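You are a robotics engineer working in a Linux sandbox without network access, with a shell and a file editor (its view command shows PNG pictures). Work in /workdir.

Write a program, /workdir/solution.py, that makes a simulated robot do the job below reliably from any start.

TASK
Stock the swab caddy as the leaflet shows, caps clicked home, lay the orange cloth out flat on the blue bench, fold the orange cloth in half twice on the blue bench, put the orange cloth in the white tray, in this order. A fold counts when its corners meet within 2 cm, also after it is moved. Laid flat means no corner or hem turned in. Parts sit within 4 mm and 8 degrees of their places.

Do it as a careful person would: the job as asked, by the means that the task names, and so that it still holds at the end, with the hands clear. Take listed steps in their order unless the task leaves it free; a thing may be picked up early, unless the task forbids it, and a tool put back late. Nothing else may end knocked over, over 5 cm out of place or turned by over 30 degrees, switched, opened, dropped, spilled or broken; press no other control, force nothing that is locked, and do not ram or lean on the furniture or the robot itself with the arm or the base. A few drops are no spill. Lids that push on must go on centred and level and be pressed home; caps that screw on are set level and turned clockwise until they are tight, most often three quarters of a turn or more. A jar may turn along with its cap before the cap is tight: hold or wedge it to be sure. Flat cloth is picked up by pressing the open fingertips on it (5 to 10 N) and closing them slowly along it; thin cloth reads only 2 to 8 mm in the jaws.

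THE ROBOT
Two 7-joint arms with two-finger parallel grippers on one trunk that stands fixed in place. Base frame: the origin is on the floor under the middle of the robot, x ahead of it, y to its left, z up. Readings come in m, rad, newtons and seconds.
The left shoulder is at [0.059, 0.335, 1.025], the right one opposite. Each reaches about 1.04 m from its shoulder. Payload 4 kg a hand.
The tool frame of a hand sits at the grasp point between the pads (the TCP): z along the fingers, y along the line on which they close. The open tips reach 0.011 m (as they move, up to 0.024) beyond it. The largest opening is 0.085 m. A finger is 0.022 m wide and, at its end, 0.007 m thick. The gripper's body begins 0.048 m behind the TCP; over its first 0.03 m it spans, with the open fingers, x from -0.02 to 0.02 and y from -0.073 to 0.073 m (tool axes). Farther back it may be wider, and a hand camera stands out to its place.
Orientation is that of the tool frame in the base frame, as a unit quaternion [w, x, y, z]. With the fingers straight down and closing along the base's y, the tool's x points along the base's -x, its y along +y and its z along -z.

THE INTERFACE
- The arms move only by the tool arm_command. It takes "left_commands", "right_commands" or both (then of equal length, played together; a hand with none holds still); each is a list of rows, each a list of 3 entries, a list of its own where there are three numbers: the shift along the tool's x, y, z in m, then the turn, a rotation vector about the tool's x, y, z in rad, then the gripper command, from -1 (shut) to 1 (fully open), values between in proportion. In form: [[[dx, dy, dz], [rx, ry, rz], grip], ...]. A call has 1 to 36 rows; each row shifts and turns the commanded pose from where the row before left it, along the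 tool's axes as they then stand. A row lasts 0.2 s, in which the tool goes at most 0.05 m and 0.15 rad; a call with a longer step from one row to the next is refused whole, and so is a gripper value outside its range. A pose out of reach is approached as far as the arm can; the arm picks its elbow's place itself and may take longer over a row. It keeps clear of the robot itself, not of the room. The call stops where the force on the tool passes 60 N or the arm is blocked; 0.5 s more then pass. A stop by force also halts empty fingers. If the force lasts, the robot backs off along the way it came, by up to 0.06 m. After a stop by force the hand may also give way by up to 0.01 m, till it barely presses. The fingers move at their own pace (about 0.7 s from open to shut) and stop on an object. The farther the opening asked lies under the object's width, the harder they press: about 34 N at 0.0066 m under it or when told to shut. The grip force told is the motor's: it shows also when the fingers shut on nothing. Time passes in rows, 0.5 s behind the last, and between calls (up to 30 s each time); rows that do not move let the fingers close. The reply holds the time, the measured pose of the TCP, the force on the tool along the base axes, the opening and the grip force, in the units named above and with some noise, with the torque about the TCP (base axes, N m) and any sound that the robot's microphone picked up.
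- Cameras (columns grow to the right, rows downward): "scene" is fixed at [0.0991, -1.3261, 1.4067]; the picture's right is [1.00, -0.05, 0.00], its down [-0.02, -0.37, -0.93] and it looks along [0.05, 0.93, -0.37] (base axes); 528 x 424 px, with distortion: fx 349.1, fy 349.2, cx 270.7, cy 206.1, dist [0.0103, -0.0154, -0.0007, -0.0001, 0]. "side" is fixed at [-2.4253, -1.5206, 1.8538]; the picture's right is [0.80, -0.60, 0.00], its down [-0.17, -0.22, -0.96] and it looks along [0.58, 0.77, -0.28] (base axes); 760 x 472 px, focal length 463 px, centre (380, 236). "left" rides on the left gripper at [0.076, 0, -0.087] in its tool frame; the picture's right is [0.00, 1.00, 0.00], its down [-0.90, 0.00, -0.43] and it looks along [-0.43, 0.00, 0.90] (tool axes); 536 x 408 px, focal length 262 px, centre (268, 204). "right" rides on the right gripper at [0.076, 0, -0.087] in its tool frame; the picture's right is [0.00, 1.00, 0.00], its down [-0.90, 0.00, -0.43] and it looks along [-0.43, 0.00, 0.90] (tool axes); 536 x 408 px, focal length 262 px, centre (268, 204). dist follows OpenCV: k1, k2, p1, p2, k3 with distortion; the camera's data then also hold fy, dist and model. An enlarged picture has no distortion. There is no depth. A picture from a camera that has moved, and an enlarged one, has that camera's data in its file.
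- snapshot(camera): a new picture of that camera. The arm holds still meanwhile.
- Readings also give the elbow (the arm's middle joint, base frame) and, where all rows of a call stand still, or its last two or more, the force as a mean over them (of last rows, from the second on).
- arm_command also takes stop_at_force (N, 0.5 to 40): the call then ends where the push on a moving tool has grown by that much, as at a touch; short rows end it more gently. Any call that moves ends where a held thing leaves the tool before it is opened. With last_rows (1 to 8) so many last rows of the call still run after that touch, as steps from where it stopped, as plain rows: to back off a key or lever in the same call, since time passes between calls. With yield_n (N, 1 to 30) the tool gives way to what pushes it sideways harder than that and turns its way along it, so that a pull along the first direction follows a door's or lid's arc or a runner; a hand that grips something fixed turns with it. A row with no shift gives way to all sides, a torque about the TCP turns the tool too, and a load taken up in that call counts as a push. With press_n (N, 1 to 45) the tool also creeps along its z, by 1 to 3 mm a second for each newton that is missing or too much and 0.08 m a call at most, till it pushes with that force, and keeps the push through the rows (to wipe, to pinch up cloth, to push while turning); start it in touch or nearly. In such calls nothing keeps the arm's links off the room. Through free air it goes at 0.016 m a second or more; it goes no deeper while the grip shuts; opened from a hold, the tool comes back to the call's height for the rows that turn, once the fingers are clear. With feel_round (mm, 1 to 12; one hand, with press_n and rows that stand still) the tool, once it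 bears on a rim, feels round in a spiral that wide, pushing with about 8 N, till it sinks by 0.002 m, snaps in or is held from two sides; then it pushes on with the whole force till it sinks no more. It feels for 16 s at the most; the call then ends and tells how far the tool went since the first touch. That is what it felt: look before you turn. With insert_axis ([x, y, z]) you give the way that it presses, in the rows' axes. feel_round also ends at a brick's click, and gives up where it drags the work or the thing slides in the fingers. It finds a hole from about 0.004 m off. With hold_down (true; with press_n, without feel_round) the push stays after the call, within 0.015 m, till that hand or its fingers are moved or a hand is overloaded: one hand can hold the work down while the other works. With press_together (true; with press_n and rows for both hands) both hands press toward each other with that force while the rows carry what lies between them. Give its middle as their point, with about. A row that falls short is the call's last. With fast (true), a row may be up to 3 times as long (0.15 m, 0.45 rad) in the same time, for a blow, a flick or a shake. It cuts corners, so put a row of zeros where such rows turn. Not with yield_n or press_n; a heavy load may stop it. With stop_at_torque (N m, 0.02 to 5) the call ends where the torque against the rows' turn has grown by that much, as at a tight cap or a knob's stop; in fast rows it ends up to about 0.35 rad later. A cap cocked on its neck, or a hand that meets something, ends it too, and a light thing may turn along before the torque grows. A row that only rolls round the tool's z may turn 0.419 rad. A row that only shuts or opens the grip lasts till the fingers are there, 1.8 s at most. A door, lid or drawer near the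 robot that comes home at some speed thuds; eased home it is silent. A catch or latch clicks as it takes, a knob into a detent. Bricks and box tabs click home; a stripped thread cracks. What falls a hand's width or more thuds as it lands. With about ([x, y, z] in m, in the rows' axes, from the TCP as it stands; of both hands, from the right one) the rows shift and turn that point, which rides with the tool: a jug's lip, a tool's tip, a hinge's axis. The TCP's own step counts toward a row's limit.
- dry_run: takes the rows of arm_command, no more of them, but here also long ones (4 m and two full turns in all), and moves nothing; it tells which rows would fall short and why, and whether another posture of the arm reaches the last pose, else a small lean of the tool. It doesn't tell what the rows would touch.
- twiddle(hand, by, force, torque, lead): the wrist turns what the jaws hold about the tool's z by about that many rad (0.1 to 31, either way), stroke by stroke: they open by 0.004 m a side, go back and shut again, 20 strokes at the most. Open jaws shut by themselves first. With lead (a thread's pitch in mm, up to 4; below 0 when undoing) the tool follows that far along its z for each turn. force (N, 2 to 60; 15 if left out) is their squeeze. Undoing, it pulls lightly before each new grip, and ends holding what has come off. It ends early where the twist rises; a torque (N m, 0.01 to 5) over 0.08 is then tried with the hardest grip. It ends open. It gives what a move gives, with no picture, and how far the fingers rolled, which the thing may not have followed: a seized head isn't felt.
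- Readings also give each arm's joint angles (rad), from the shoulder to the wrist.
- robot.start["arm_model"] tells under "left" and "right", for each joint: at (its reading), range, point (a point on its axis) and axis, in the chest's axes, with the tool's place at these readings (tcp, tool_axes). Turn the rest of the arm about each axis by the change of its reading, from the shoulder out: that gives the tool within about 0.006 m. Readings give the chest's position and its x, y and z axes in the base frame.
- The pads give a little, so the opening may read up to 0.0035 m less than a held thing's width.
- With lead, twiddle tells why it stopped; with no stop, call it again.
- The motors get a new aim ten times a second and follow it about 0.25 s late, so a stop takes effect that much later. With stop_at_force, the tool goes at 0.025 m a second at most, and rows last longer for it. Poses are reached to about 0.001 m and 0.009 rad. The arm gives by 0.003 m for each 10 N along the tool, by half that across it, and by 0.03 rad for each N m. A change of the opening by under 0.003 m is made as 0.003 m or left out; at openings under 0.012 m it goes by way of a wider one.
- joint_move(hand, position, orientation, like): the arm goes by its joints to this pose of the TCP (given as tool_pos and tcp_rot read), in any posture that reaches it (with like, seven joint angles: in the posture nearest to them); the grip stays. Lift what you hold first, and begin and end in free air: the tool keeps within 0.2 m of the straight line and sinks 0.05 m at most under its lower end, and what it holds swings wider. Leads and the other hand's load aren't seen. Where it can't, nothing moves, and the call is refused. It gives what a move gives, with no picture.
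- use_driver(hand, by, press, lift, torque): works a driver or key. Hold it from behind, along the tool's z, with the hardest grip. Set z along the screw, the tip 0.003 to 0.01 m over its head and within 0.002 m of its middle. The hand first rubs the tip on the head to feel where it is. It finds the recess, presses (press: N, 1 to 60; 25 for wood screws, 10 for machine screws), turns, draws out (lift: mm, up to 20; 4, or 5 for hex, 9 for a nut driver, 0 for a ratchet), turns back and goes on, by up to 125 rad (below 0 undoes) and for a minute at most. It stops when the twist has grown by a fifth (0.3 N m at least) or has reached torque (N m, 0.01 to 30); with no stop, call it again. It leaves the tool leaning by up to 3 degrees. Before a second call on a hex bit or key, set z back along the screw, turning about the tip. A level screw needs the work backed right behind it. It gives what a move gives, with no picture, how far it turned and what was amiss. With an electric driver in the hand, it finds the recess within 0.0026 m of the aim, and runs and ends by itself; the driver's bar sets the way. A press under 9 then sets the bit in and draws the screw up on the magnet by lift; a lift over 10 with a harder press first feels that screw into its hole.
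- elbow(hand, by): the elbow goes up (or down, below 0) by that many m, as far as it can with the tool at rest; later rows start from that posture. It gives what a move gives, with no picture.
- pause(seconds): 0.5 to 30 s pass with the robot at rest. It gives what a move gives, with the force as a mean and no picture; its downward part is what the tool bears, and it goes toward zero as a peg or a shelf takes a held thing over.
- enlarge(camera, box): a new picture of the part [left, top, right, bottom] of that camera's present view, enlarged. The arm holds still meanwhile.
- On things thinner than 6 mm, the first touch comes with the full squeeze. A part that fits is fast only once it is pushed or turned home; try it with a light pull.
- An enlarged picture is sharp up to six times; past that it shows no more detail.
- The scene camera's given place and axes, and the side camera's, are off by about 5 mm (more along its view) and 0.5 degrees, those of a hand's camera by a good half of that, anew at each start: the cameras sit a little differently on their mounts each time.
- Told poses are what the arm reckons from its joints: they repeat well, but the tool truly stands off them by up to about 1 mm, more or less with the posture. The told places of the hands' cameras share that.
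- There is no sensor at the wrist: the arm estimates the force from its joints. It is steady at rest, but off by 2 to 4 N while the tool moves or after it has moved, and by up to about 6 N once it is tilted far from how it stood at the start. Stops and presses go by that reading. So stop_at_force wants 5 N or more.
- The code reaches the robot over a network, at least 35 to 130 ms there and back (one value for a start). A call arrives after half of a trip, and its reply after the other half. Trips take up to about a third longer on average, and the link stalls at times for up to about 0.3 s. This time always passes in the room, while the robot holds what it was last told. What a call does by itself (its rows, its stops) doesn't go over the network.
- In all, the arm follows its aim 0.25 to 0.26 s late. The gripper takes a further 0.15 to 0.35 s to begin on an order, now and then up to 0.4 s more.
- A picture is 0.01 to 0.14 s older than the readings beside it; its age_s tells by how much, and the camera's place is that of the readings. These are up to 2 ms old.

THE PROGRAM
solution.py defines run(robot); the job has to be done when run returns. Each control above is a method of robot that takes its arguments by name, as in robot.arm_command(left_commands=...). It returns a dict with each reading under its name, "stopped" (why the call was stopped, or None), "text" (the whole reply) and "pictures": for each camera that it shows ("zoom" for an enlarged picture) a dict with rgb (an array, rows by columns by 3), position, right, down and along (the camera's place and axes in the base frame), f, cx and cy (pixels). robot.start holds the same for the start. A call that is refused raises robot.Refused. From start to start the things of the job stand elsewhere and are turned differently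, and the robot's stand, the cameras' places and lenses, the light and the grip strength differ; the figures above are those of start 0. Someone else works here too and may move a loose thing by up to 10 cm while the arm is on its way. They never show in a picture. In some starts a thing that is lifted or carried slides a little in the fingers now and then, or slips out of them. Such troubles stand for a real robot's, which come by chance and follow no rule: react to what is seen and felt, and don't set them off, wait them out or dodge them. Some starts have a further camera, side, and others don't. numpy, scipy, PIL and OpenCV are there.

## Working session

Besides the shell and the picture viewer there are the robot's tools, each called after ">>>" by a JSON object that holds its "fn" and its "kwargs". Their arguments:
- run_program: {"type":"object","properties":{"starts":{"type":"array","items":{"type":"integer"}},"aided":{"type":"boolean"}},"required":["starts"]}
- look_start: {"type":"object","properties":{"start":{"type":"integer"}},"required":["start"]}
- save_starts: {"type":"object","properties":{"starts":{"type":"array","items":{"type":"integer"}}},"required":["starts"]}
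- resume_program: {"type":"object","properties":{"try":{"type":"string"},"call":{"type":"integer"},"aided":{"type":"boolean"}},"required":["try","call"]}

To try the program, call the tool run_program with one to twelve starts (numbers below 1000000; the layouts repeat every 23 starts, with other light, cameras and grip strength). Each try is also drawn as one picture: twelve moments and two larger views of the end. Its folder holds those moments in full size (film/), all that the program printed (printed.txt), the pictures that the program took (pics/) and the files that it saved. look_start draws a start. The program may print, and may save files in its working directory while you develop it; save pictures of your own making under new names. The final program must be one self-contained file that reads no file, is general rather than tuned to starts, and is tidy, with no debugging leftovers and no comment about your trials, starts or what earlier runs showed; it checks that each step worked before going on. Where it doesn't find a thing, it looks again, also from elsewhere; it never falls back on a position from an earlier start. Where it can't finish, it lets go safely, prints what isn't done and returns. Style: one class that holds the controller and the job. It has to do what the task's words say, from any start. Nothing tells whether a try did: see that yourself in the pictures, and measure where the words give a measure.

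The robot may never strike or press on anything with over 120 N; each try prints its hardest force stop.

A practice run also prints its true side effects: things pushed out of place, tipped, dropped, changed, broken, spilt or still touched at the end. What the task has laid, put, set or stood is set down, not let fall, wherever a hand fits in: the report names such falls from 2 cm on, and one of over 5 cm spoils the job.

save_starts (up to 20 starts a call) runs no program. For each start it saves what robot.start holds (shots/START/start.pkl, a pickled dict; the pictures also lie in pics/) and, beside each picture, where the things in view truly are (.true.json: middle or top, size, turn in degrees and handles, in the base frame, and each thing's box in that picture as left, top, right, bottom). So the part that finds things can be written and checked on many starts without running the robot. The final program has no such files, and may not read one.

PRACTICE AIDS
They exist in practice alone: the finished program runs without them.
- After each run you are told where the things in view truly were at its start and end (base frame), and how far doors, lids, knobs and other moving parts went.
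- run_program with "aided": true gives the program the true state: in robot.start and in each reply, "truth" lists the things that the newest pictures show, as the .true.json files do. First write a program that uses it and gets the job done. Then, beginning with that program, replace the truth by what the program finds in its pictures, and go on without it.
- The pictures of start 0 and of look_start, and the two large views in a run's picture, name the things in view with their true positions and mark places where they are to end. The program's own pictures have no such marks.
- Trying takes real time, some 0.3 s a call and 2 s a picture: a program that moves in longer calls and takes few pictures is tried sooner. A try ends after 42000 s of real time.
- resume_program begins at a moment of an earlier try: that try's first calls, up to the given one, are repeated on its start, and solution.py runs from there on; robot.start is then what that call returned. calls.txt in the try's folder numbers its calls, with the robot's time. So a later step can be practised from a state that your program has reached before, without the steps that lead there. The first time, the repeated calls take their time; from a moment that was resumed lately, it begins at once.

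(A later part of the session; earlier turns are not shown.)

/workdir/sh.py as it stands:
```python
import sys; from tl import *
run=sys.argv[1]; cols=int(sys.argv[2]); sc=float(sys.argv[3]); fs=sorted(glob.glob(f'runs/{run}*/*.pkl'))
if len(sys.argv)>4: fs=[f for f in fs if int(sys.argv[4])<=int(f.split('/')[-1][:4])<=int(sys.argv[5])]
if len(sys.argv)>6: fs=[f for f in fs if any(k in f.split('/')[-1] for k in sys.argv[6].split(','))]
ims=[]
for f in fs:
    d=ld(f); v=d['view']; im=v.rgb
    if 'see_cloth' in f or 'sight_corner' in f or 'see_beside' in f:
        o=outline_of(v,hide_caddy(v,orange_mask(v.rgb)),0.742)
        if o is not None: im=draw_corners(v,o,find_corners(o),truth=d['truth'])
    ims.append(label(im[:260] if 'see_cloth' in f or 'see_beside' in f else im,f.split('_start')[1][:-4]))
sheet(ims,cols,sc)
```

```bash
cd /workdir; ls; cat build.sh; cat r.sh; wc -l src/*; cat runs/056_start7/log.txt | tail -40; cat runs/056_start7/calls.txt | tail -20
```

```text
__pycache__
base.py
build.sh
cad.py
ed.py
kin.py
lg.sh
mont.py
old
pics
pl.py
r.sh
runs
sh.py
shots
simik.py
simik2.py
simik3.py
simik4.py
solution.py
src
start0
summ.py
t.py
t1.py
t2.py
tl.py
v
x1.py
x1_fold2.py
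x2.py
x_cad.py
x_cl.py
#!/bin/bash
# build.sh           -> clean solution.py
# build.sh dev [x.py] -> with the logging harness (and an experiment file)
cd /workdir; cat src/[0-9]*.py > src/lib.py
if [ "$1" = dev ]; then cat src/lib.py src/dev.py $2 > solution.py; else cp src/lib.py solution.py; fi
python3 -m py_compile solution.py && wc -l solution.py
#!/bin/bash
# r.sh run cols scale [from to keys]
grep -h -E "${G:-SHORT|STOP|TRUE|DEV|PAIRS|Error|NOTE|line |< pinch |Unfin}" runs/$1*/log.txt | sed -E 's/^ +//; s/  +/ /g' | cut -c1-${W:-130}; python3 sh.py "$@"
   187 src/1_geometry.py
   291 src/2_caddy.py
   144 src/3_cloth.py
   141 src/4_robot.py
   364 src/5_stock.py
   399 src/6_cloth.py
    13 src/9_end.py
    57 src/dev.py
  1539 src/lib.py
  3135 total
> see_cloth
  > get_ready left True
    #148 t305.9 l [0.4799, 0.3003, 1.0197] F[1.7, 0.1, 0.0] op 0.0851  
  < get_ready None
  > get_ready right True
    #149 t306.8 r [0.4805, -0.3001, 1.0203] F[-0.5, 0.4, -1.0] op 0.0851  
  < get_ready None
  #150 t309.9 r [0.5899, -0.0303, 1.1091] F[-1.5, 1.4, -0.7] op 0.0851  
  #152 pic 0152_see_cloth
  #153 t314.2 r [0.59, -0.3483, 1.1107] F[-0.2, 0.0, -1.4] op 0.0851  
  #155 pic 0155_see_cloth
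  #156 t318.4 l [0.5905, 0.3001, 1.1104] F[1.2, 0.3, 0.9] op 0.0851  
  #158 pic 0158_see_cloth
Traceback (most recent call last):
  File "solution.py", line 1594, in run
    try: DEV.get('main', Job.run)(job)
         ~~~~~~~~~~~~~~~~~~~~~~~~^^^^^
  File "solution.py", line 1635, in main
    o=job.see_cloth(); job.slide(o,side_facing(find_sides(o),0),0,0.04); o=job.see_cloth()
  File "solution.py", line 1578, in g
    try: r = f(*a, **k)
             ~^^^^^^^^^
  File "solution.py", line 1157, in see_cloth
    raise Unfinished("the cloth was not found")
<run_path>.Unfinished: the cloth was not found

139 285.9 s arm_command
140 289.0 s arm_command
141 291.4 s arm_command
142 292.6 s arm_command
143 293.8 s arm_command
144 296.9 s arm_command
145 298.4 s arm_command
146 301.7 s joint_move
147 305.1 s joint_move
148 305.9 s joint_move
149 306.8 s joint_move
150 309.9 s arm_command
151 311.0 s pause
152 311.1 s snapshot
153 314.2 s arm_command
154 315.4 s pause
155 315.4 s snapshot
156 318.4 s arm_command
157 319.5 s pause
158 319.6 s snapshot
```

```bash
cd /workdir; cat src/1_geometry.py; cat src/3_cloth.py
```

```text
"""Stocks the swab caddy, lays the orange cloth flat, folds it twice and puts it in the tray."""
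from types import SimpleNamespace

import cv2
import numpy as np
from scipy import ndimage
from scipy.optimize import least_squares
from scipy.spatial.transform import Rotation

HANDS = ("left", "right")
SIDE = {"left": 1.0, "right": -1.0}
UP = np.array([0.0, 0.0, 1.0])
FINGERS_DOWN = Rotation.from_euler("x", np.pi)
ELBOW_UP = [-0.1, 0.5, -0.6, 1.4, 0.3, 1.1, -0.5]
WRIST_FLIPPED = [-0.8, 0.5, -1.3, 1.7, -2.6, -1.2, 1.0]
ELBOW_SWING = 30
WRIST_BEHIND_TCP = 0.3095
WRIST_REACH = 0.722
CAMERA_IN_TOOL = np.array([0.076, 0.0, -0.087])
CAMERA_PITCH = 25.5
FULL_OPENING = 0.085
TOUCH_FORCE = 6.0


class Unfinished(Exception):
    """A step that could not be completed."""


class Setback(Exception):
    """A move with the cloth that went wrong, after which the cloth is put down and looked at anew."""


# ---------------------------------------------------------------- geometry

def heading(degrees):
    angle = np.radians(degrees)
    return np.stack([np.cos(angle), np.sin(angle)], -1)


def bearing(vector):
    return float(np.degrees(np.arctan2(vector[1], vector[0])))


def length(vector):
    return np.linalg.norm(vector, axis=-1)


def unit(vector):
    return vector / (length(vector)[..., None] + 1e-12)


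def at_height(xy, z):
    xy = np.asarray(xy, float)[..., :2]
    return np.concatenate([xy, np.broadcast_to(z, xy.shape[:-1])[..., None]], -1)


def grid(xs, ys):
    return np.stack(np.meshgrid(xs, ys, indexing="ij"), -1).reshape(-1, 2)


def ramp(value, low, high):
    return np.clip((value - low) / (high - low), 0.0, 1.0)


def attitude(spin, lean=0.0, toward=None):
    """A hand's attitude: its spin about the vertical and the lean of its fingers along x and y, in degrees."""
    return np.r_[spin, lean * heading(spin if toward is None else toward)]


def spin_along(direction, hand="left", flipped=False):
    """The spin that turns the camera's side of the hand this way, within what the wrist can turn."""
    least = -40 if flipped else -205
    return SIDE[hand] * ((SIDE[hand] * bearing(direction) - least) % 360 + least)


def turned(vector, degrees):
    c, s = heading(degrees)
    return np.asarray(vector)[..., :2] @ [[c, s], [-s, c]]


def angle_between(first, second):
    return (bearing(second) - bearing(first) + 180) % 360 - 180


def rotation_of(angles):
    lean = Rotation.from_rotvec([angles[2], -angles[1], 0.0], degrees=True)
    return lean * Rotation.from_euler("z", angles[0], degrees=True) * FINGERS_DOWN


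def attitude_of(rotation):
    fingers = rotation.apply(UP)
    lean = np.degrees(np.arctan2(length(fingers[:2]), -fingers[2])) * heading(bearing(fingers))
    upright = Rotation.from_rotvec([lean[1], -lean[0], 0.0], degrees=True).inv() * rotation
    return np.r_[bearing(upright.apply([1.0, 0.0, 0.0])), lean]


def shoulder(hand):
    return np.array([0.059, 0.335 * SIDE[hand], 1.025])


def overreach(hand, position, angles):
    """By how much this pose lies beyond the arm's reach; below zero if it is within."""
    return length(position - WRIST_BEHIND_TCP * rotation_of(angles).apply(UP) - shoulder(hand)) - WRIST_REACH


def within_reach(hand, position, angles):
    """This pose, with the fingers leaned outward as far as the arm needs to reach it."""
    outward = np.r_[0.0, unit((position - shoulder(hand))[:2])]
    trials = [angles + extra * outward for extra in range(0, 60, 2)]
    return position, next((trial for trial in trials if overreach(hand, position, trial) < -0.005), trials[-1])


def fingertip_depth(opening):
    """How far the fingertips stand beyond the TCP at this opening."""
    return np.sqrt(0.0575 ** 2 - (opening / 2 - 0.0057) ** 2) - 0.033


def fingertips_at(spot, angles):
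    """The pose in which the lowest edge of the shut fingertips lies on this spot."""
    rotation = rotation_of(angles)
    edge = -0.011 * np.clip(10 * rotation.apply([1.0, 0.0, 0.0])[2], -1, 1)
    return spot - rotation.apply([edge, 0.0, fingertip_depth(0.0)]), angles


def hand_points(opening):
    """Points on the fingers, the gripper's body and its camera, in the tool frame."""
    half, tip = opening / 2, fingertip_depth(opening)
    profile = np.array([(0.011, half + 0.0075, tip), (0.011, half + 0.0075, tip - 0.018),
                        (0.011, half + 0.014, tip - 0.022), (0.0135, half + 0.016, tip - 0.037),
                        (0.0135, half + 0.031, tip - 0.048), (0.02, 0.069, -0.068), (0.02, 0.069, -0.09)])
    points = []
    for x, y, z in np.linspace(profile[:-1], profile[1:], 4).reshape(-1, 3):
        ys = np.linspace(half if z > tip - 0.045 else 0.0, y, 3)
        points.append(at_height(grid([-x, 0.0, x], np.r_[ys, -ys]), z))
    for z in np.arange(-0.07, -0.32, -0.025):
        points.append(at_height((0.04 if z > -0.14 else 0.05) * heading(np.arange(0, 360, 30)), z))
    for z in (-0.11, -0.077):
        points.append(at_height(grid([0.056, 0.076, 0.096], np.linspace(-0.045, 0.045, 5)), z))
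    return np.concatenate(points)


def clearance(points, obstacles):
    """The least distance of these points from upright cylinders, given as rows of x, y, radius and top."""
    beside = length(points[:, None, :2] - obstacles[:, :2]) - obstacles[:, 2]
    return np.maximum(beside, points[:, 2:] - obstacles[:, 3]).min()


def viewpoint(target, angles, distance, row):
    """The TCP position from which a hand's camera sees the target at this distance and picture row."""
    pitch = np.radians(CAMERA_PITCH) + np.arctan((row - 204) / 262)
    return target - rotation_of(angles).apply(CAMERA_IN_TOOL + distance * np.array([-np.sin(pitch), 0, np.cos(pitch)]))


# ---------------------------------------------------------------- pictures

def view_of(picture, mount):
    """A picture with its camera's place, corrected by the shift and turn of the camera on its mount."""
    axes = np.array([picture["right"], picture["down"], picture["along"]], float).T
    return SimpleNamespace(
        picture=picture, rgb=picture["rgb"], f=picture["f"], centre=np.array([picture["cx"], picture["cy"]]),
        position=np.array(picture["position"]) + axes @ mount[:3],
        axes=axes @ Rotation.from_rotvec(mount[3:]).as_matrix())


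def project(view, points):
    local = (np.asarray(points) - view.position) @ view.axes
    return view.centre + view.f * local[..., :2] / np.maximum(local[..., 2:], 1e-3)


def on_plane(view, pixels, z):
    rays = at_height((np.asarray(pixels, float) - view.centre) / view.f, 1.0) @ view.axes.T
    return view.position + rays * ((z - view.position[2]) / rays[..., 2])[..., None]


def sample(view, image, points):
    """The image's values where these points show; nan outside it."""
    if image.ndim == 3:
        return np.stack([sample(view, image[..., c], points) for c in range(image.shape[2])], -1)
    pixels = project(view, points) - 0.5
    return ndimage.map_coordinates(image, [pixels[..., 1], pixels[..., 0]], np.float32, order=1, cval=np.nan)


def above_fingers(view):
    """A mask of the picture's rows that the hand's own fingers never cover."""
    rows = (np.arange(view.rgb.shape[0]) - view.centre[1]) / view.f < 0.12
    return np.repeat(rows[:, None], view.rgb.shape[1], 1)


# ---------------------------------------------------------------- the cloth and the tray

CLOTH_SIDE = 0.3
OUTLINE_STEP = 0.002
PINCH_OPENING = 0.036
PINCH_INSETS = (0.01, 0.016, 0.024)
PINCH_FORCE = 7
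FINGER_HALF = 0.011
OVERHANG = 0.017
MARGIN = 0.025
PACKET_HOLD = 0.04
EDGE_LEAN = 55
EDGE_OPENING = 0.05
TRAY_HALF = (0.11, 0.105)
TRAY_HEIGHT = 0.025


def cross(a, b):
    return a[..., 0] * b[..., 1] - a[..., 1] * b[..., 0]


def orange_mask(rgb):
    r, g, b = np.moveaxis(cv2.GaussianBlur(np.float32(rgb), (0, 0), 0.8) + 1, -1, 0)
    return (r > 1.25 * b) & (r > 80) & (g - b > 0.12 * (r - b)) & ((g - b < 0.7 * (r - b)) | (r > 245))


def outline_of(view, mask, z):
    """The outline of the mask's largest patch on this plane, anticlockwise in even steps, or None."""
    contours = cv2.findContours(cv2.morphologyEx(np.uint8(mask), cv2.MORPH_OPEN, np.ones((2, 2))),
                                cv2.RETR_EXTERNAL, cv2.CHAIN_APPROX_NONE)[0]
    contour = max(contours, key=cv2.contourArea, default=[])
    if len(contour) < 60:
        return None
    points = on_plane(view, ndimage.gaussian_filter1d(contour[:, 0] + 0.0, 1.0, axis=0, mode="wrap"), z)[:, :2]
    points = points if area_of(points) > 0 else points[::-1]
    run = np.r_[0.0, np.cumsum(length(np.roll(points, -1, 0) - points))]
    steps = np.arange(0.0, run[-1], OUTLINE_STEP)
    return np.stack([np.interp(steps, run[:-1], points[:, axis], period=run[-1]) for axis in (0, 1)], -1)


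def area_of(outline):
    return cross(outline, np.roll(outline, -1, 0)).sum() / 2


def find_corners(outline):
    """The outline's outward corners, each with its index, tip, inward direction and angle."""
    ahead, behind = (unit(np.roll(outline, -steps, 0) - outline) for steps in (10, -10))
    angles = np.degrees(np.arctan2(cross(ahead, behind), (ahead * behind).sum(1))) % 360
    corners = []
    for index in np.flatnonzero((angles == ndimage.minimum_filter1d(angles, 21, mode="wrap")) & (angles < 140)):
        edges = [np.take(outline, index + way * np.arange(4, 28), 0, mode="wrap") for way in (1, -1)]
        ways = [unit(edge[12:].mean(0) - edge[:12].mean(0)) for edge in edges]
        corners.append(SimpleNamespace(index=index, tip=outline[index], inward=unit(ways[0] + ways[1]),
                                       angle=angle_between(*ways) % 360))
    return [corner for corner in corners if corner.angle < 150]


def edge_point(outline, index):
    """A point of the outline, described as a corner of 180 degrees."""
    points = np.take(outline, index + np.arange(-7, 8), 0, mode="wrap")
    return SimpleNamespace(index=index % len(outline), tip=points[7], inward=turned(unit(points[-1] - points[0]), 90),
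                           angle=180.0)


def edge_end(outline, index, way, longest):
    """The corner or point at which the edge that runs this way from an outline point is no longer straight."""
    edge = np.take(outline, index + way * np.arange(int(longest / OUTLINE_STEP) + 20), 0, mode="wrap") - outline[index]
    count = next(count for count in range(len(edge), 0, -1)
                 if np.abs(cross(edge[:count], unit(edge[count - 1]))).max() < 0.018)
    ends = [corner for corner in find_corners(outline)
            if max(count - 35, 10) < way * (corner.index - index) % len(outline) < count]
    return min(ends, key=lambda corner: corner.angle, default=edge_point(outline, index + way * (count - 20)))


def find_sides(outline):
    """The outline's long straight sides: their ends in anticlockwise order, inward bearing and how like a hem each is."""
    vertices = cv2.approxPolyDP(np.float32(outline), 0.012, True)[:, 0]
    spans = np.roll(vertices, -1, 0) - vertices
    sides = []
    for index in np.flatnonzero(length(spans) > 0.12):
        along, inward = turned(outline - vertices[index], -bearing(spans[index])).T
        share = along / length(spans[index])
        points = outline[(np.abs(share - 0.5) < 0.42) & (np.abs(inward) < 0.02)]
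        axis = np.linalg.svd(points - points.mean(0), full_matrices=False)[2][0]
        way = axis * np.sign(axis @ spans[index])
        run = (outline[(np.abs(share - 0.5) < 0.6) & (np.abs(inward) < 0.025)] - points.mean(0)) @ way
        turns = [abs(angle_between(spans[index + step - 1], spans[(index + step) % len(spans)]) - 90) for step in (0, 1)]
        sides.append(SimpleNamespace(
            ends=points.mean(0) + np.outer([run.min(), run.max()], way), way=bearing(turned(way, 90)),
            flaw=abs(np.ptp(run) - CLOTH_SIDE) + 0.001 * np.minimum(turns, 30).sum() + 3 * cross(points, way).std()))
    return sides


def side_facing(sides, way):
    """The side whose inward bearing is nearest to this one."""
    side = max(sides, key=lambda side: heading(side.way) @ heading(way), default=None)
    if side is None or heading(side.way) @ heading(way) < 0.5:
        raise Setback("the cloth has no straight side there")
    return side


def fit_rectangle(outline):
    """The corners of the least rectangle round an outline, anticlockwise from the near left one."""
    box = np.float64(cv2.boxPoints(cv2.minAreaRect(np.float32(outline))))
    box = box if area_of(box) > 0 else box[::-1]
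    return np.roll(box, -np.argmax(box[:, 1] - box[:, 0]), 0)


def find_bench_edge(view, bench):
    """The x at which the blue top begins."""
    xs = np.arange(0.35, 0.8, 0.002)
    r, g, b = sample(view, view.rgb, at_height(grid(xs, np.linspace(-0.3, 0.3, 31)), bench)).T
    blue = ((b > 1.1 * r) & (b > g) & (b > 90)).reshape(len(xs), -1).mean(1)
    return xs[np.argmax(np.cumsum(0.3 - blue))] + 0.002


def has_shape(outline, folds):
    """Whether the outline is that of the cloth halved so many times, with nothing turned in or sticking out."""
    box = fit_rectangle(outline)
    sides = np.sort(length(box[:2] - box[1:3])) - CLOTH_SIDE / np.array([1 + (folds > 0), 1 + (folds > 1)])
    border = np.linspace(box, np.roll(box, -1, 0), 12).reshape(-1, 2)
    return np.abs(sides).max() < 0.012 and length(border[:, None] - outline).min(1).max() < (0.02 if folds else 0.015)


def find_tray(view, bench):
    """The tray's pose (x, y, height of its rim and yaw) where the picture shows it pale on blue, or None."""
    r, _, b = np.moveaxis(np.float32(view.rgb) + 1, -1, 0)
    tint = np.where(above_fingers(view) & ~orange_mask(view.rgb), r / b, np.nan)
    step, z = 0.003, bench + TRAY_HEIGHT
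    xs, ys, ticks = np.arange(0.4, 1.1, step), np.arange(-0.7, 0.1, step), step * np.arange(-60, 61)
    plan = sample(view, tint, at_height(grid(xs, ys), z)).reshape(len(xs), -1)
    blue = np.nanpercentile(plan, 30)
    pale = np.float32(np.nan_to_num(2 * ramp((plan - blue) / (1 - blue), 0.35, 0.65) - 1))
    best_score, best = 0.45, None
    for yaw in np.arange(0, 180, 3):
        beyond = (np.abs(turned(grid(ticks, ticks), -yaw)) - TRAY_HALF).max(1).reshape(len(ticks), -1)
        kernel = np.float32(-np.sign(beyond) * (np.abs(beyond) < 0.012))
        scores = cv2.filter2D(pale, -1, kernel / np.abs(kernel).sum(), borderType=cv2.BORDER_CONSTANT)
        row, column = np.unravel_index(scores.argmax(), scores.shape)
        if scores.max() > best_score:
            best_score, best = scores.max(), np.array([xs[row], ys[column], z, yaw])
    return best
```

```bash
cd /workdir; cat src/4_robot.py; cat src/9_end.py
```

```text
class Job:
    """The controller of both arms and the job that they do."""

    def __init__(self, robot):
        self.robot = robot
        self.state = robot.start
        self.opening = {hand: FULL_OPENING for hand in HANDS}
        self.mount = {hand: np.zeros(6) for hand in HANDS}
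        self.clicked = False
        self.caddy = None
        self.grey = None
        self.bench = None
        self.loose = []
        self.holders = []
        self.stocked = []
        self.held = None
        self.tray = None
        self.front = None
        self.flipped = dict.fromkeys(HANDS, False)
        self.combings = 0

    # ------------------------------------------------------------ moving

    def pose(self, hand):
        w, x, y, z = self.state[hand + "_tcp_rot"]
        spin, *lean = attitude_of(Rotation.from_quat([x, y, z, w]))
        return np.array(self.state[hand + "_tool_pos"]), np.r_[spin_along(heading(spin), hand, self.flipped[hand]), lean]

    def row(self, hand, shift=(0, 0, 0), turn=(0, 0, 0)):
        grip = float(np.clip(2 * self.opening[hand] / FULL_OPENING - 1, -1, 1))
        return [[float(value) for value in shift], [float(value) for value in turn], grip]

    def play(self, rows, **options):
        """Plays the rows of one or both hands; False if the call was stopped."""
        for first in range(0, len(next(iter(rows.values()))), 36):
            commands = {hand + "_commands": rows[hand][first:first + 36] for hand in rows}
            self.state = self.robot.arm_command(**commands, **options)
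            self.clicked = self.clicked or "snap" in str(self.state.get("heard"))
            if self.state["stopped"]:
                return False
        return True

    def move_both(self, *stages, step=0.04, **options):
        """Moves through stages, each of which gives some hands a position and an attitude."""
        poses = {hand: self.pose(hand) for stage in stages for hand in stage}
        rows = {hand: [] for hand in poses}
        for stage in stages:
            goals = {**poses, **stage}
            count = max(max(length(np.subtract(goals[hand][0], poses[hand][0])) / step,
                            length(goals[hand][1] - poses[hand][1]) / min(7.5, 250 * step), 1) for hand in poses)
            count = int(np.ceil(count))
            for hand in poses:
                shift = np.subtract(goals[hand][0], poses[hand][0]) / count
                turns = [rotation_of(angles) for angles in np.linspace(poses[hand][1], goals[hand][1], count + 1)]
                rows[hand] += [self.row(hand, before.inv().apply(shift), (before.inv() * after).as_rotvec())
                               for before, after in zip(turns, turns[1:])]
            poses = goals
        return self.play(rows, **options)

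    def reach(self, *stages, **options):
        """Moves through stages one by one; a setback if a hand does not get there or the cloth that it holds slips."""
        holding = [hand for hand in HANDS if self.has_cloth(hand)]
        for stage in stages:
            for hand, (_, angles) in stage.items():
                if max(length(angles[1:]), length(self.pose(hand)[1][1:])) > 28:
                    self.splay(hand)
            for _ in range(2):
                self.move_both(stage, **options)
                if not all(self.has_cloth(hand) for hand in holding):
                    raise Setback("the cloth slipped")
                if all(length(self.pose(hand)[0] - position) < 0.008 for hand, (position, _) in stage.items()):
                    break
            else:
                raise Setback("a hand did not get to its place")

    def splay(self, hand):
        """Swings the elbow outward, so that the wrist does not pass through straight as the fingers lean forward."""
        position, angles = self.pose(hand)
        line = unit(position - WRIST_BEHIND_TCP * rotation_of(angles).apply(UP) - shoulder(hand))
        arm, top = (way - (way @ line) * line for way in (self.state[hand + "_elbow"] - shoulder(hand), UP))
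        drop = arm[2] - heading(ELBOW_SWING)[0] * length(arm) * length(top)
        if drop > 0.012 and SIDE[hand] * np.cross(arm, top) @ line > 0:
            self.state = self.robot.elbow(hand=hand, by=-float(drop))

    def move(self, hand, *poses, **options):
        return self.move_both(*[{hand: pose} for pose in poses], **options)

    def shift(self, hand, offset, **options):
        position, angles = self.pose(hand)
        return self.move(hand, (position + offset, angles), **options)

    def feel(self, hand, position, angles, force=TOUCH_FORCE):
        """Moves slowly toward a pose; False if the hand met something on the way."""
        return self.move(hand, (position, angles), step=0.005, stop_at_force=force)

    def travel(self, hand, position, angles, over):
        """Goes to a pose by way of a height that clears whatever stands on the bench."""
        here, now = self.pose(hand)
        way = [within_reach(hand, at_height(point, over), turn)
               for point, turn in ((here, now), (position, angles)) if point[2] < over - 0.005]
        return self.move(hand, *way, (position, angles))

    def set_opening(self, hands, opening):
        self.opening.update({hand: opening for hand in hands})
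        self.play({hand: [self.row(hand)] for hand in hands})

    def get_ready(self, hand, flipped=False):
        """Brings the hand before its shoulder, its camera ahead or, with the wrist flipped, outward."""
        x, y, z, w = rotation_of(attitude(60 * SIDE[hand] * flipped, 10, 0)).as_quat()
        self.state = self.robot.joint_move(hand=hand, position=[0.48, 0.3 * SIDE[hand], 1.02],
                                           orientation=[float(value) for value in (w, x, y, z)],
                                           like=WRIST_FLIPPED if flipped else ELBOW_UP)
        self.flipped[hand] = flipped

    def park(self, *hands, flipped=True):
        """Takes the hands up and back before their shoulders."""
        poses = {hand: self.pose(hand) for hand in hands}
        low = {hand: within_reach(hand, at_height(position, self.bench + 0.22), angles)
               for hand, (position, angles) in poses.items() if position[2] < self.bench + 0.2}
        if low:
            self.move_both(low)
        for hand in hands:
            self.get_ready(hand, flipped)

    # ------------------------------------------------------------ looking

    def look(self, hand, target=None, radius=None):
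        """A picture from the hand at rest, enlarged around the target if there is one."""
        self.state = self.robot.pause(seconds=0.5)
        if target is None:
            return view_of(self.robot.snapshot(camera=hand)["pictures"][hand], self.mount[hand])
        position, angles = self.pose(hand)
        local = rotation_of(angles).inv().apply(target - position) - CAMERA_IN_TOOL
        c, s = heading(CAMERA_PITCH)
        depth = local @ [-s, 0, c]
        half = np.clip(262 * radius / depth, 34, 204) * np.array([536 / 408, 1])
        middle = np.clip([268, 204] + 262 * np.array([local[1], local @ [-c, 0, -s]]) / depth, half, [536, 408] - half)
        box = [int(round(value)) for value in np.r_[middle - half, middle + half]]
        return view_of(self.robot.enlarge(camera=hand, box=box)["pictures"]["zoom"], self.mount[hand])

    # ------------------------------------------------------------ the job

    def run(self):
        try:
            self.stock_caddy()
        except Unfinished as reason:
            print("Not done:", reason)
        self.move("left", ([0.6, 0.29, 1.04], attitude(0, 20)))
        self.look("left")


def run(robot):
    Job(robot).run()
```

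```bash
cd /workdir; cat src/6_cloth.py
```

```text
    # ------------------------------------------------------------ seeing the cloth

    def cloth_mask(self, view):
        """The cloth's pixels, without the caddy whose yellow is near its colour."""
        mask = np.uint8(orange_mask(view.rgb))
        block = from_caddy(self.caddy, grid([-1, 1], [-1, 1]) * np.add(CADDY_HALF, 0.006))
        cv2.fillConvexPoly(mask, cv2.convexHull(np.int32(project(view, np.r_[block, block - CADDY_HEIGHT * UP]))), 0)
        return mask

    def cloth_outline(self, view):
        return outline_of(view, self.cloth_mask(view), self.bench + 0.002)

    def overview(self, hand, y):
        """A picture from high above this part of the bench."""
        self.move(hand, ([0.59, y, self.bench + 0.37], attitude(SIDE[hand] * max(SIDE[hand] * y - 0.1, 0) * 70, 18, 0)))
        return self.look(hand)

    def see_cloth(self):
        """The cloth's outline from above, with the hands clear of it; the tray and the bench are noted on the way."""
        self.opening.update(left=FULL_OPENING, right=FULL_OPENING)
        self.park(*HANDS)
        for hand, y in (("right", -0.03), ("right", -0.35), ("left", 0.3)):
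            view = self.overview(hand, y)
            self.note_tray(view)
            self.front = self.front or find_bench_edge(view, self.bench)
            outline = self.cloth_outline(view)
            if outline is not None and area_of(outline) > 0.005 and abs(outline[:, 1].mean() - y) < 0.22:
                return outline
        raise Unfinished("the cloth was not found")

    def note_tray(self, view):
        tray = find_tray(view, self.bench)
        self.tray = self.tray if tray is None else tray
        return tray is not None

    def see_beside(self, hand):
        """The outline of the cloth while the other hand holds it, seen from this hand's side of the lane."""
        position, angles = self.pose(hand)
        self.move(hand, within_reach(hand, at_height(position, max(position[2], self.bench + 0.17)), angles),
                  ([self.front + 0.07, self.lane() + 0.07 * SIDE[hand], self.bench + 0.22], attitude(0, 12)))
        outline = self.cloth_outline(self.look(hand))
        if outline is None:
            raise Setback("the held cloth is not in view")
        return outline

    def sight_corner(self, hand, corner):
        """A corner seen again from close above; None if it is no longer there."""
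        outline = self.cloth_outline(self.look(hand, at_height(corner.tip, self.bench), 0.08))
        if outline is None:
            return None
        nearest = edge_point(outline, np.argmin(length(outline - corner.tip)))
        found = [other for other in (find_corners(outline) if corner.angle < 180 else []) + [nearest]
                 if length(other.tip - corner.tip) < 0.025 and other.inward @ corner.inward > 0.8]
        return found[0] if found else None

    def sight_tip(self, hand, expected):
        """Where the near hem and this hand's side of the cloth meet, seen from close by."""
        outline = self.cloth_outline(self.look(hand, at_height(expected, self.bench), 0.08))
        if outline is not None:
            ahead, inward = ((outline - expected) * [1, -SIDE[hand]])[length(outline - expected) < 0.08].T
            side = inward[ahead > 0.025].min(initial=1.0)
            hem = ahead[inward > side + 0.01].min(initial=1.0)
            if length([hem, side]) < 0.045:
                return expected + [hem, -SIDE[hand] * side]
        raise Setback("the cloth's corner is not where it should be")

    def unmoved(self, hand, outline):
        """Whether this hand sees the cloth's border where the outline has it."""
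        view = self.look(hand)
        seen = np.where(above_fingers(view), self.cloth_mask(view), np.nan)
        inward = 0.012 * turned(unit(np.roll(outline, -5, 0) - np.roll(outline, 5, 0)), 90)
        steps = np.subtract(*[sample(view, seen, at_height(outline + way, self.bench)) for way in (inward, -inward)])
        return np.nansum(steps) >= 0.5 * np.isfinite(steps).sum()

    def lane(self, points=None):
        """The y at which a shape, by default the flat cloth, has most room between the caddy's board and the tray."""
        square = grid(*[np.linspace(-1, 1, 21)] * 2)
        square = square[np.abs(square).max(1) == 1]
        points = CLOTH_SIDE / 2 * square + [self.front + CLOTH_SIDE / 2, 0] if points is None else points

        def gaps(border):
            return (border[:, None, 1] - points[:, 1])[np.abs(border[:, None, 0] - points[:, 0]) < 0.015]

        most = gaps(from_caddy(self.caddy, BOARD_MIDDLE + square * BOARD_HALF)).min(initial=0.1)
        least = -1.0 if self.tray is None else gaps(from_caddy(self.tray, square * TRAY_HALF)).max(initial=-1.0)
        return max((most + least) / 2, min(most - 0.015, -0.025))

    # ------------------------------------------------------------ taking hold of the cloth

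    def has_cloth(self, hand):
        return self.opening[hand] == 0 and 0.0007 < self.state[hand + "_opening"] < 0.016

    def fingertips(self, hand):
        position, angles = self.pose(hand)
        return position + fingertip_depth(0.0) * rotation_of(angles).apply(UP)

    def jaw(self, hand, spot, height, lean=0.0, way=0.0):
        """The pose with the shut fingertips over a spot, the pads facing this way and the fingers leaning along it."""
        angles = attitude(way + SIDE[hand] * 90, lean, way)
        return within_reach(hand, *fingertips_at(at_height(spot, self.bench + height), angles))

    def abreast(self, x, y, height, chord, lean=0.0, way=0.0):
        """Poses for both hands side by side, their fingertips a chord apart about this point."""
        return {hand: self.jaw(hand, [x, y] + SIDE[hand] * chord / 2 * heading(way + 90), height, lean, way)
                for hand in HANDS}

    def pinch_angles(self, hand, corner, facing):
        """The attitude for shutting the fingers along a corner's middle line, the camera facing this way; or None."""
        spin = spin_along(turned(corner.inward, np.copysign(90, cross(corner.inward, facing))), hand, True)
        spot, obstacles = at_height(corner.tip + PINCH_INSETS[0] * corner.inward, self.bench), self.obstacles()[1:]
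        other = HANDS[hand == "left"]
        tool, turn = self.pose(other)
        wrist = tool - WRIST_BEHIND_TCP * rotation_of(turn).apply(UP)
        arm = np.linspace([tool, self.state[other + "_elbow"]], [wrist, wrist], 8).reshape(-1, 3)
        for lean in sorted(range(-35, 36, 5), key=abs):
            position, angles = fingertips_at(spot, attitude(spin, lean) + np.r_[0.0, 2 * corner.inward])
            rotation = rotation_of(angles)
            own = position + 0.04 * UP - np.outer(np.linspace(0.1, WRIST_BEHIND_TCP, 5), rotation.apply(UP))
            if (-15 < SIDE[hand] * spin < 270 and overreach(hand, position + 0.05 * UP, angles) < -0.003
                    and spot[0] > self.front + 0.025
                    and clearance(rotation.apply(hand_points(PINCH_OPENING)) + position, obstacles) > 0.004
                    and (not self.has_cloth(other) or length(own[:, None] - arm).min() > 0.16)):
                return angles
        return None

    def pinch(self, hand, corner, angles):
        """Presses the open fingertips on a corner and shuts them along the cloth, deeper in if they hold nothing."""
        def above(rise):
            return fingertips_at(at_height(corner.tip + inset * corner.inward, self.bench + rise), angles)

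        if angles is None:
            raise Setback("the corner cannot be reached")
        for inset in PINCH_INSETS:
            self.opening[hand] = PINCH_OPENING
            self.reach(*[{hand: within_reach(hand, *above(rise))} for rise in (0.13, 0.08)])
            corner = self.sight_corner(hand, corner)
            if corner is None:
                break
            self.reach({hand: above(0.04)})
            self.move(hand, above(0.003), step=0.02)
            rows = [self.row(hand)] * 2
            for self.opening[hand] in np.linspace(PINCH_OPENING, 0.0, 10)[1:]:
                rows.append(self.row(hand))
            if not self.play({hand: rows + [self.row(hand)] * 2}, press_n=PINCH_FORCE):
                self.set_opening([hand], 0.0)
            self.shift(hand, 0.01 * UP)
            if self.has_cloth(hand):
                return
        raise Setback("the corner was not pinched")

    def slide(self, outline, hem, folds, past_edge):
        """Slides the cloth under two fingertips till this hem is the near one, so far past the edge; gives its ends."""
        turn, chord = np.clip(-hem.way, -95, 95), 0.12 if folds == 2 else 0.18
        middle = fit_rectangle(outline).mean(0)
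        spot, now = middle, -turn / 2
        if folds:
            crease = side_facing(find_sides(outline), hem.way - 90 * folds)
            spot, now = crease.ends.mean(0) + 0.01 * heading(crease.way), crease.way % 360 - 180
        goal = self.front + past_edge + (middle - hem.ends.mean(0)) @ heading(hem.way)
        path = []
        for x, angle in np.linspace([middle[0], 0], [goal, turn], 2 + int(abs(turn) / 10))[1:]:
            y = self.lane(turned(outline[::4] - middle, angle) + [x, 0])
            path.append(([x, y] + turned(spot - middle, angle), now + angle))
        self.park("right")
        self.opening.update(left=0.0, right=0.0)
        self.reach(*[self.abreast(*spot, height, chord, 0, now) for height in (0.14, 0.03)])
        if not all(self.unmoved(hand, outline) for hand in HANDS):
            raise Setback("the cloth has moved")
        self.move_both(self.abreast(*spot, 0.006, chord, 0, now), step=0.012)
        self.play({hand: [self.row(hand)] * 5 for hand in HANDS}, press_n=6)
        height = np.mean([self.fingertips(hand)[2] for hand in HANDS]) - self.bench
        self.move_both(*[self.abreast(*point, height, chord, 0, angle) for point, angle in path], step=0.015, press_n=6)
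        self.lift(*HANDS)
        return [x, y] + turned(hem.ends - middle, turn)

    def present(self, outline, way, folds):
        """Slides the cloth till the hem that faces this way juts over the bench's edge; gives that hem's ends."""
        for _ in range(6):
            hem = side_facing(find_sides(outline), way)
            if abs(hem.way) < 15 and hem.ends[:, 0].min() > self.front + 0.006:
                return self.slide(outline, hem, folds, -OVERHANG)
            left, right = self.slide(outline, hem, folds, MARGIN)
            outline, way = self.see_cloth(), bearing(turned(right - left, 90))
        raise Setback("the cloth did not come to the bench's edge")

    def grip_edge(self, ys):
        """Takes the jutting hem by its faces at each hand's y, the lower finger rising along the bench's edge."""
        x, ahead = self.front - 0.003, heading(EDGE_LEAN)[0] / 2
        self.reach({hand: self.jaw(hand, [x - 0.025, y], 0.0, EDGE_LEAN) for hand, y in ys.items()})
        self.move_both({hand: self.jaw(hand, [x + ahead * EDGE_OPENING, y], 0.0, EDGE_LEAN) for hand, y in ys.items()},
                       step=0.015)
        rows = {hand: [] for hand in ys}
        for hand in ys:
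            back = rotation_of(self.pose(hand)[1]).inv().apply([-ahead * EDGE_OPENING / 5, 0.0, 0.0002])
            for self.opening[hand] in np.linspace(EDGE_OPENING, 0.0, 6)[1:]:
                rows[hand].append(self.row(hand, back))
        self.play({hand: rows[hand] + [self.row(hand)] * 3 for hand in ys})
        return all(self.has_cloth(hand) for hand in ys)

    def take_hem(self, ends, inset, hands=HANDS):
        """Takes the jutting hem this far in from its ends; gives how deep it lies between the fingers."""
        ends = {hand: end for hand, end in zip(HANDS, ends) if hand in hands}
        ys = {hand: end[1] - SIDE[hand] * inset for hand, end in ends.items()}
        self.opening.update(left=EDGE_OPENING, right=EDGE_OPENING)
        self.park(*HANDS)
        self.reach(*[{hand: self.jaw(hand, [self.front - 0.03, y], height, lean) for hand, y in ys.items()}
                     for height, lean in ((0.16, 10), (0.06, EDGE_LEAN - 10))])
        tips = np.array([self.sight_tip(hand, end) for hand, end in ends.items()])
        if length(tips - list(ends.values())).max() > 0.025:
            raise Setback("the cloth has moved")
        if not self.grip_edge(ys):
            self.let_go_hem(*hands)
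            raise Setback("the hem was not gripped")
        return np.mean([self.fingertips(hand)[0] for hand in hands]) - tips[:, 0].mean()

    def hang(self, ends, inset):
        """Lifts the cloth by its jutting hem and combs it; gives how far apart the fingertips are and how deep in."""
        chord, depth = ends[0, 1] - ends[1, 1] - 2 * inset, self.take_hem(ends, inset)
        self.draw(chord, (0.02, 0.1, 40), (0.0, 0.33, 15))
        self.comb(chord)
        return chord, depth

    # ------------------------------------------------------------ letting go of the cloth

    def lift(self, *hands):
        self.move_both({hand: within_reach(hand, self.pose(hand)[0] + 0.06 * UP, self.pose(hand)[1]) for hand in hands},
                       step=0.015)

    def release(self, *hands):
        """Opens the fingers a little and lifts them off the cloth."""
        self.set_opening(hands, 0.025)
        self.lift(*hands)

    def let_go_hem(self, *hands):
        """Opens the leaning fingers a little and draws them off the hem."""
        self.set_opening(hands, max(self.state[hand + "_opening"] for hand in hands) + 0.011)
        poses = {hand: self.pose(hand) for hand in hands}
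        self.move_both({hand: (position - 0.035 * rotation_of(angles).apply(UP), angles)
                        for hand, (position, angles) in poses.items()},
                       {hand: (position + at_height(-0.03 * unit(angles[1:]), 0.16), angles * [1, 0.2, 0.2])
                        for hand, (position, angles) in poses.items()}, step=0.02)

    def put_down(self):
        """Trails whatever the hands still hold along the free strip of the bench and lets go of it."""
        holding = [hand for hand in HANDS if self.has_cloth(hand)]
        self.park(*[hand for hand in HANDS if hand not in holding])
        if holding:
            poses = {hand: self.pose(hand) for hand in holding}
            middle = np.mean([position for position, _ in poses.values()], 0)
            goals = (at_height(middle, self.bench + 0.4), [self.front + 0.05, self.lane(), self.bench + 0.4],
                     [self.front + 0.3, self.lane(), self.bench + 0.05])
            self.move_both(*[{hand: within_reach(hand, position - middle + goal, angles * [1, 0, 0])
                              for hand, (position, angles) in poses.items()} for goal in goals], step=0.02)
            self.release(*holding)

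    # ------------------------------------------------------------ laying the cloth flat

    def draw(self, chord, *points):
        """Carries the held hem level along the lane, through points given by way past the edge, height and lean."""
        self.reach(*[self.abreast(self.front + x, self.lane(), height, chord, lean) for x, height, lean in points], step=0.02)

    def comb(self, chord):
        """Draws the hanging cloth up over the bench's edge, which turns out what is tucked under."""
        self.draw(chord, (-0.11, 0.33, 5), (-0.11, 0.1, 5), (0.0, 0.08, 5), (0.12, 0.08, 8))

    def stretch(self):
        """Lifts the pinched cloth between both hands, draws it taut and combs it; gives how far apart they are."""
        chord = length(self.fingertips("left") - self.fingertips("right")) - 0.02
        self.reach({hand: within_reach(hand, at_height(self.pose(hand)[0], self.bench + 0.2), self.pose(hand)[1])
                    for hand in HANDS}, step=0.025)
        self.draw(chord, (0.05, 0.33, 0))
        self.move_both(self.abreast(self.front + 0.05, self.lane(), 0.33, 0.42), step=0.004, stop_at_force=5)
        if not all(self.has_cloth(hand) for hand in HANDS):
            raise Setback("the cloth slipped")
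        chord = length(self.fingertips("left") - self.fingertips("right")) - 0.028
        self.draw(chord, (0.05, 0.33, 0))
        self.comb(chord)
        return chord

    def lay_back(self, chord, lean):
        """Lifts the combed cloth and draws it back flat, so that the held hem ends near the bench's edge."""
        self.draw(chord, (0.3, 0.12, 35), (0.37, 0.32, 45), (0.34, 0.25, (45 + lean) / 2), (0.2, 0.1, lean),
                  (0.08, 0.022, lean), (MARGIN + 0.02, 0.012, lean))
        self.let_go_hem(*HANDS)

    def spread(self, lead):
        """Lays down the cloth but for the leading hand's corner, takes the next corner and lays it out by these two."""
        chord, other = self.stretch(), HANDS[lead == "left"]
        way = -SIDE[lead] * np.degrees(np.arccos(min(0.27 / chord, 1.0)))
        end = self.front + CLOTH_SIDE + 0.01 - chord / 2 * abs(heading(way)[1])
        self.reach(self.abreast(end - 0.01, self.lane(), 0.05, chord, 20, way),
                   self.abreast(end, self.lane(), 0.04, chord - 0.02, 20, way), step=0.02)
        self.release(other)
        held = self.fingertips(lead)[:2]
        corners = [corner for corner in find_corners(self.see_beside(other))
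                   if abs(corner.angle - 90) < 20 and 0.2 < length(corner.tip - held) < CLOTH_SIDE + 0.02]
        corner = max(corners, key=lambda corner: SIDE[lead] * corner.tip[1], default=None)
        angles = corner and self.pinch_angles(other, corner, corner.tip - held)
        if angles is None:
            self.shift(lead, [0.01, 0.0, -0.02])
            return self.release(lead)
        self.pinch(other, corner, angles)
        self.lay_back(self.stretch(), 25)

    def open_up(self, outline):
        """Trails the heap out from its sharpest corner, takes an edge near the far end and spreads it between them."""
        self.park(*HANDS)
        trials = ((hand, corner, self.pinch_angles(hand, corner, facing))
                  for corner in sorted(find_corners(outline), key=lambda corner: corner.angle)
                  for hand in HANDS for facing in np.array([[-1, 0], [1, 0]]))
        hand, corner, angles = next((trial for trial in trials if trial[2] is not None), (None, None, None))
        self.pinch(hand, corner, angles)
        other, side = HANDS[hand == "left"], SIDE[hand]
        self.reach({hand: within_reach(hand, self.pose(hand)[0] + 0.14 * UP, angles)},
                   *[{hand: self.jaw(hand, [self.front + 0.138, self.lane() + side * aside], height)}
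                     for aside, height in ((-0.08, 0.44), (-0.04, 0.37), (0.22, 0.15))], step=0.02)
        outline = self.see_beside(other)
        corner = edge_end(outline, np.argmin(side * outline[:, 1]), -int(side), 0.11)
        self.pinch(other, corner, self.pinch_angles(other, corner, np.array([0, -side])))
        self.spread(hand)

    def lay_flat(self, outline):
        """One round of laying the cloth out: by its best hem if it lies mostly open, else by pinching it."""
        hem = min(find_sides(outline), key=lambda side: side.flaw + abs(side.way) / 9000, default=None)
        if area_of(outline) < 0.6 * CLOTH_SIDE ** 2 or hem is None or hem.flaw > 0.12 or self.combings == 4:
            self.combings = 0
            return self.open_up(outline)
        chord, _ = self.hang(self.present(outline, hem.way, 0), FINGER_HALF if hem.flaw < 0.03 else 0.035)
        self.combings += 1
        if self.combings != 2:
            return self.lay_back(chord, 50)
        self.draw(chord, (0.3, 0.05, 10), (0.33, 0.02, 10))
        self.release(*HANDS)

    # ------------------------------------------------------------ folding the cloth and putting it away

    def fold(self, outline, folds):
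        """Folds the cloth in half: trails the far hem onto the bench and brings the held one back on top of it."""
        sides = [side for side in find_sides(outline) if not folds or length(side.ends[0] - side.ends[1]) < 0.2]
        chord, depth = self.hang(self.present(outline, side_facing(sides, -45 * folds).way, folds), FINGER_HALF)
        self.draw(chord, (0.28, 0.09, 25), (0.23, 0.12, 25), (0.17, 0.12, 30), (0.115, 0.085, 40))
        ends = [self.sight_tip(hand, np.array([self.front + 0.05, self.lane() + SIDE[hand] * (chord / 2 + FINGER_HALF)]))
                for hand in HANDS]
        way = bearing(ends[0] - ends[1]) - 90
        goal = np.mean(ends, 0) + (depth - 0.002 + 0.005 * folds) * heading(way)
        self.reach(self.abreast(*goal + 0.02 * heading(way), 0.045, chord, 50, way),
                   self.abreast(*goal, 0.014 + 0.003 * folds, chord, EDGE_LEAN, way), step=0.012)
        self.let_go_hem(*HANDS)

    def put_away(self, outline):
        """Takes the folded cloth by its hems and draws it flat into the tray."""
        def over_tray(along, height, lean):
            way = (self.tray[3] + 45) % 90 - 45
            spot = self.tray[:2] + turned([along, PACKET_HOLD - CLOTH_SIDE / 4], way)
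            return {hand: self.jaw(hand, spot, height, lean, way)}

        hand = "right"
        self.locate_tray()
        self.take_hem(self.present(outline, 0, 2), PACKET_HOLD, [hand])
        here = self.fingertips(hand)
        self.reach({hand: self.jaw(hand, here + [0.03, 0, 0], 0.08, 50)}, {hand: self.jaw(hand, here + [0.08, 0, 0], 0.2, 45)},
                   over_tray(0.05, 0.2, 45), step=0.02)
        self.note_tray(self.look(hand))
        self.reach(over_tray(0.05, 0.2, 45), over_tray(0.05, 0.145, 45), over_tray(0.005, 0.1, 45),
                   over_tray(-0.03, 0.055, 40), over_tray(-0.045, 0.02, 35), step=0.015)
        self.let_go_hem(hand)

    def locate_tray(self):
        """Looks at the tray from above, and along the bench for it if it is not there."""
        for y in ([] if self.tray is None else [self.tray[1]]) + [-0.35, -0.6, -0.1]:
            if self.note_tray(self.overview("right", y)):
                return
        raise Unfinished("the tray was not found")

    def beyond_tray(self, outline):
        """How far each point of an outline lies outside the tray's rim; below zero within it."""
        return np.ones(len(outline)) if self.tray is None else (np.abs(to_caddy(self.tray, outline)) - TRAY_HALF).max(1)

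    def do_cloth(self):
        """Looks at the cloth before each step and goes on from the last state that it is seen to have reached."""
        folds = 0
        for _ in range(20):
            outline = self.see_cloth()
            beyond = self.beyond_tray(outline)
            if folds == 2 and has_shape(outline, 2) and beyond.max() < 0:
                return
            reached = [count for count in range(folds + 1) if has_shape(outline, count) and beyond.min() > -0.005]
            try:
                folds = min(reached[0] + 1, 2) if reached else 0
                if not reached:
                    self.lay_flat(outline)
                elif reached[0] < 2:
                    self.fold(outline, reached[0])
                else:
                    self.put_away(outline)
            except Setback:
                self.put_down()
        raise Unfinished("the cloth is not folded in the tray")
```

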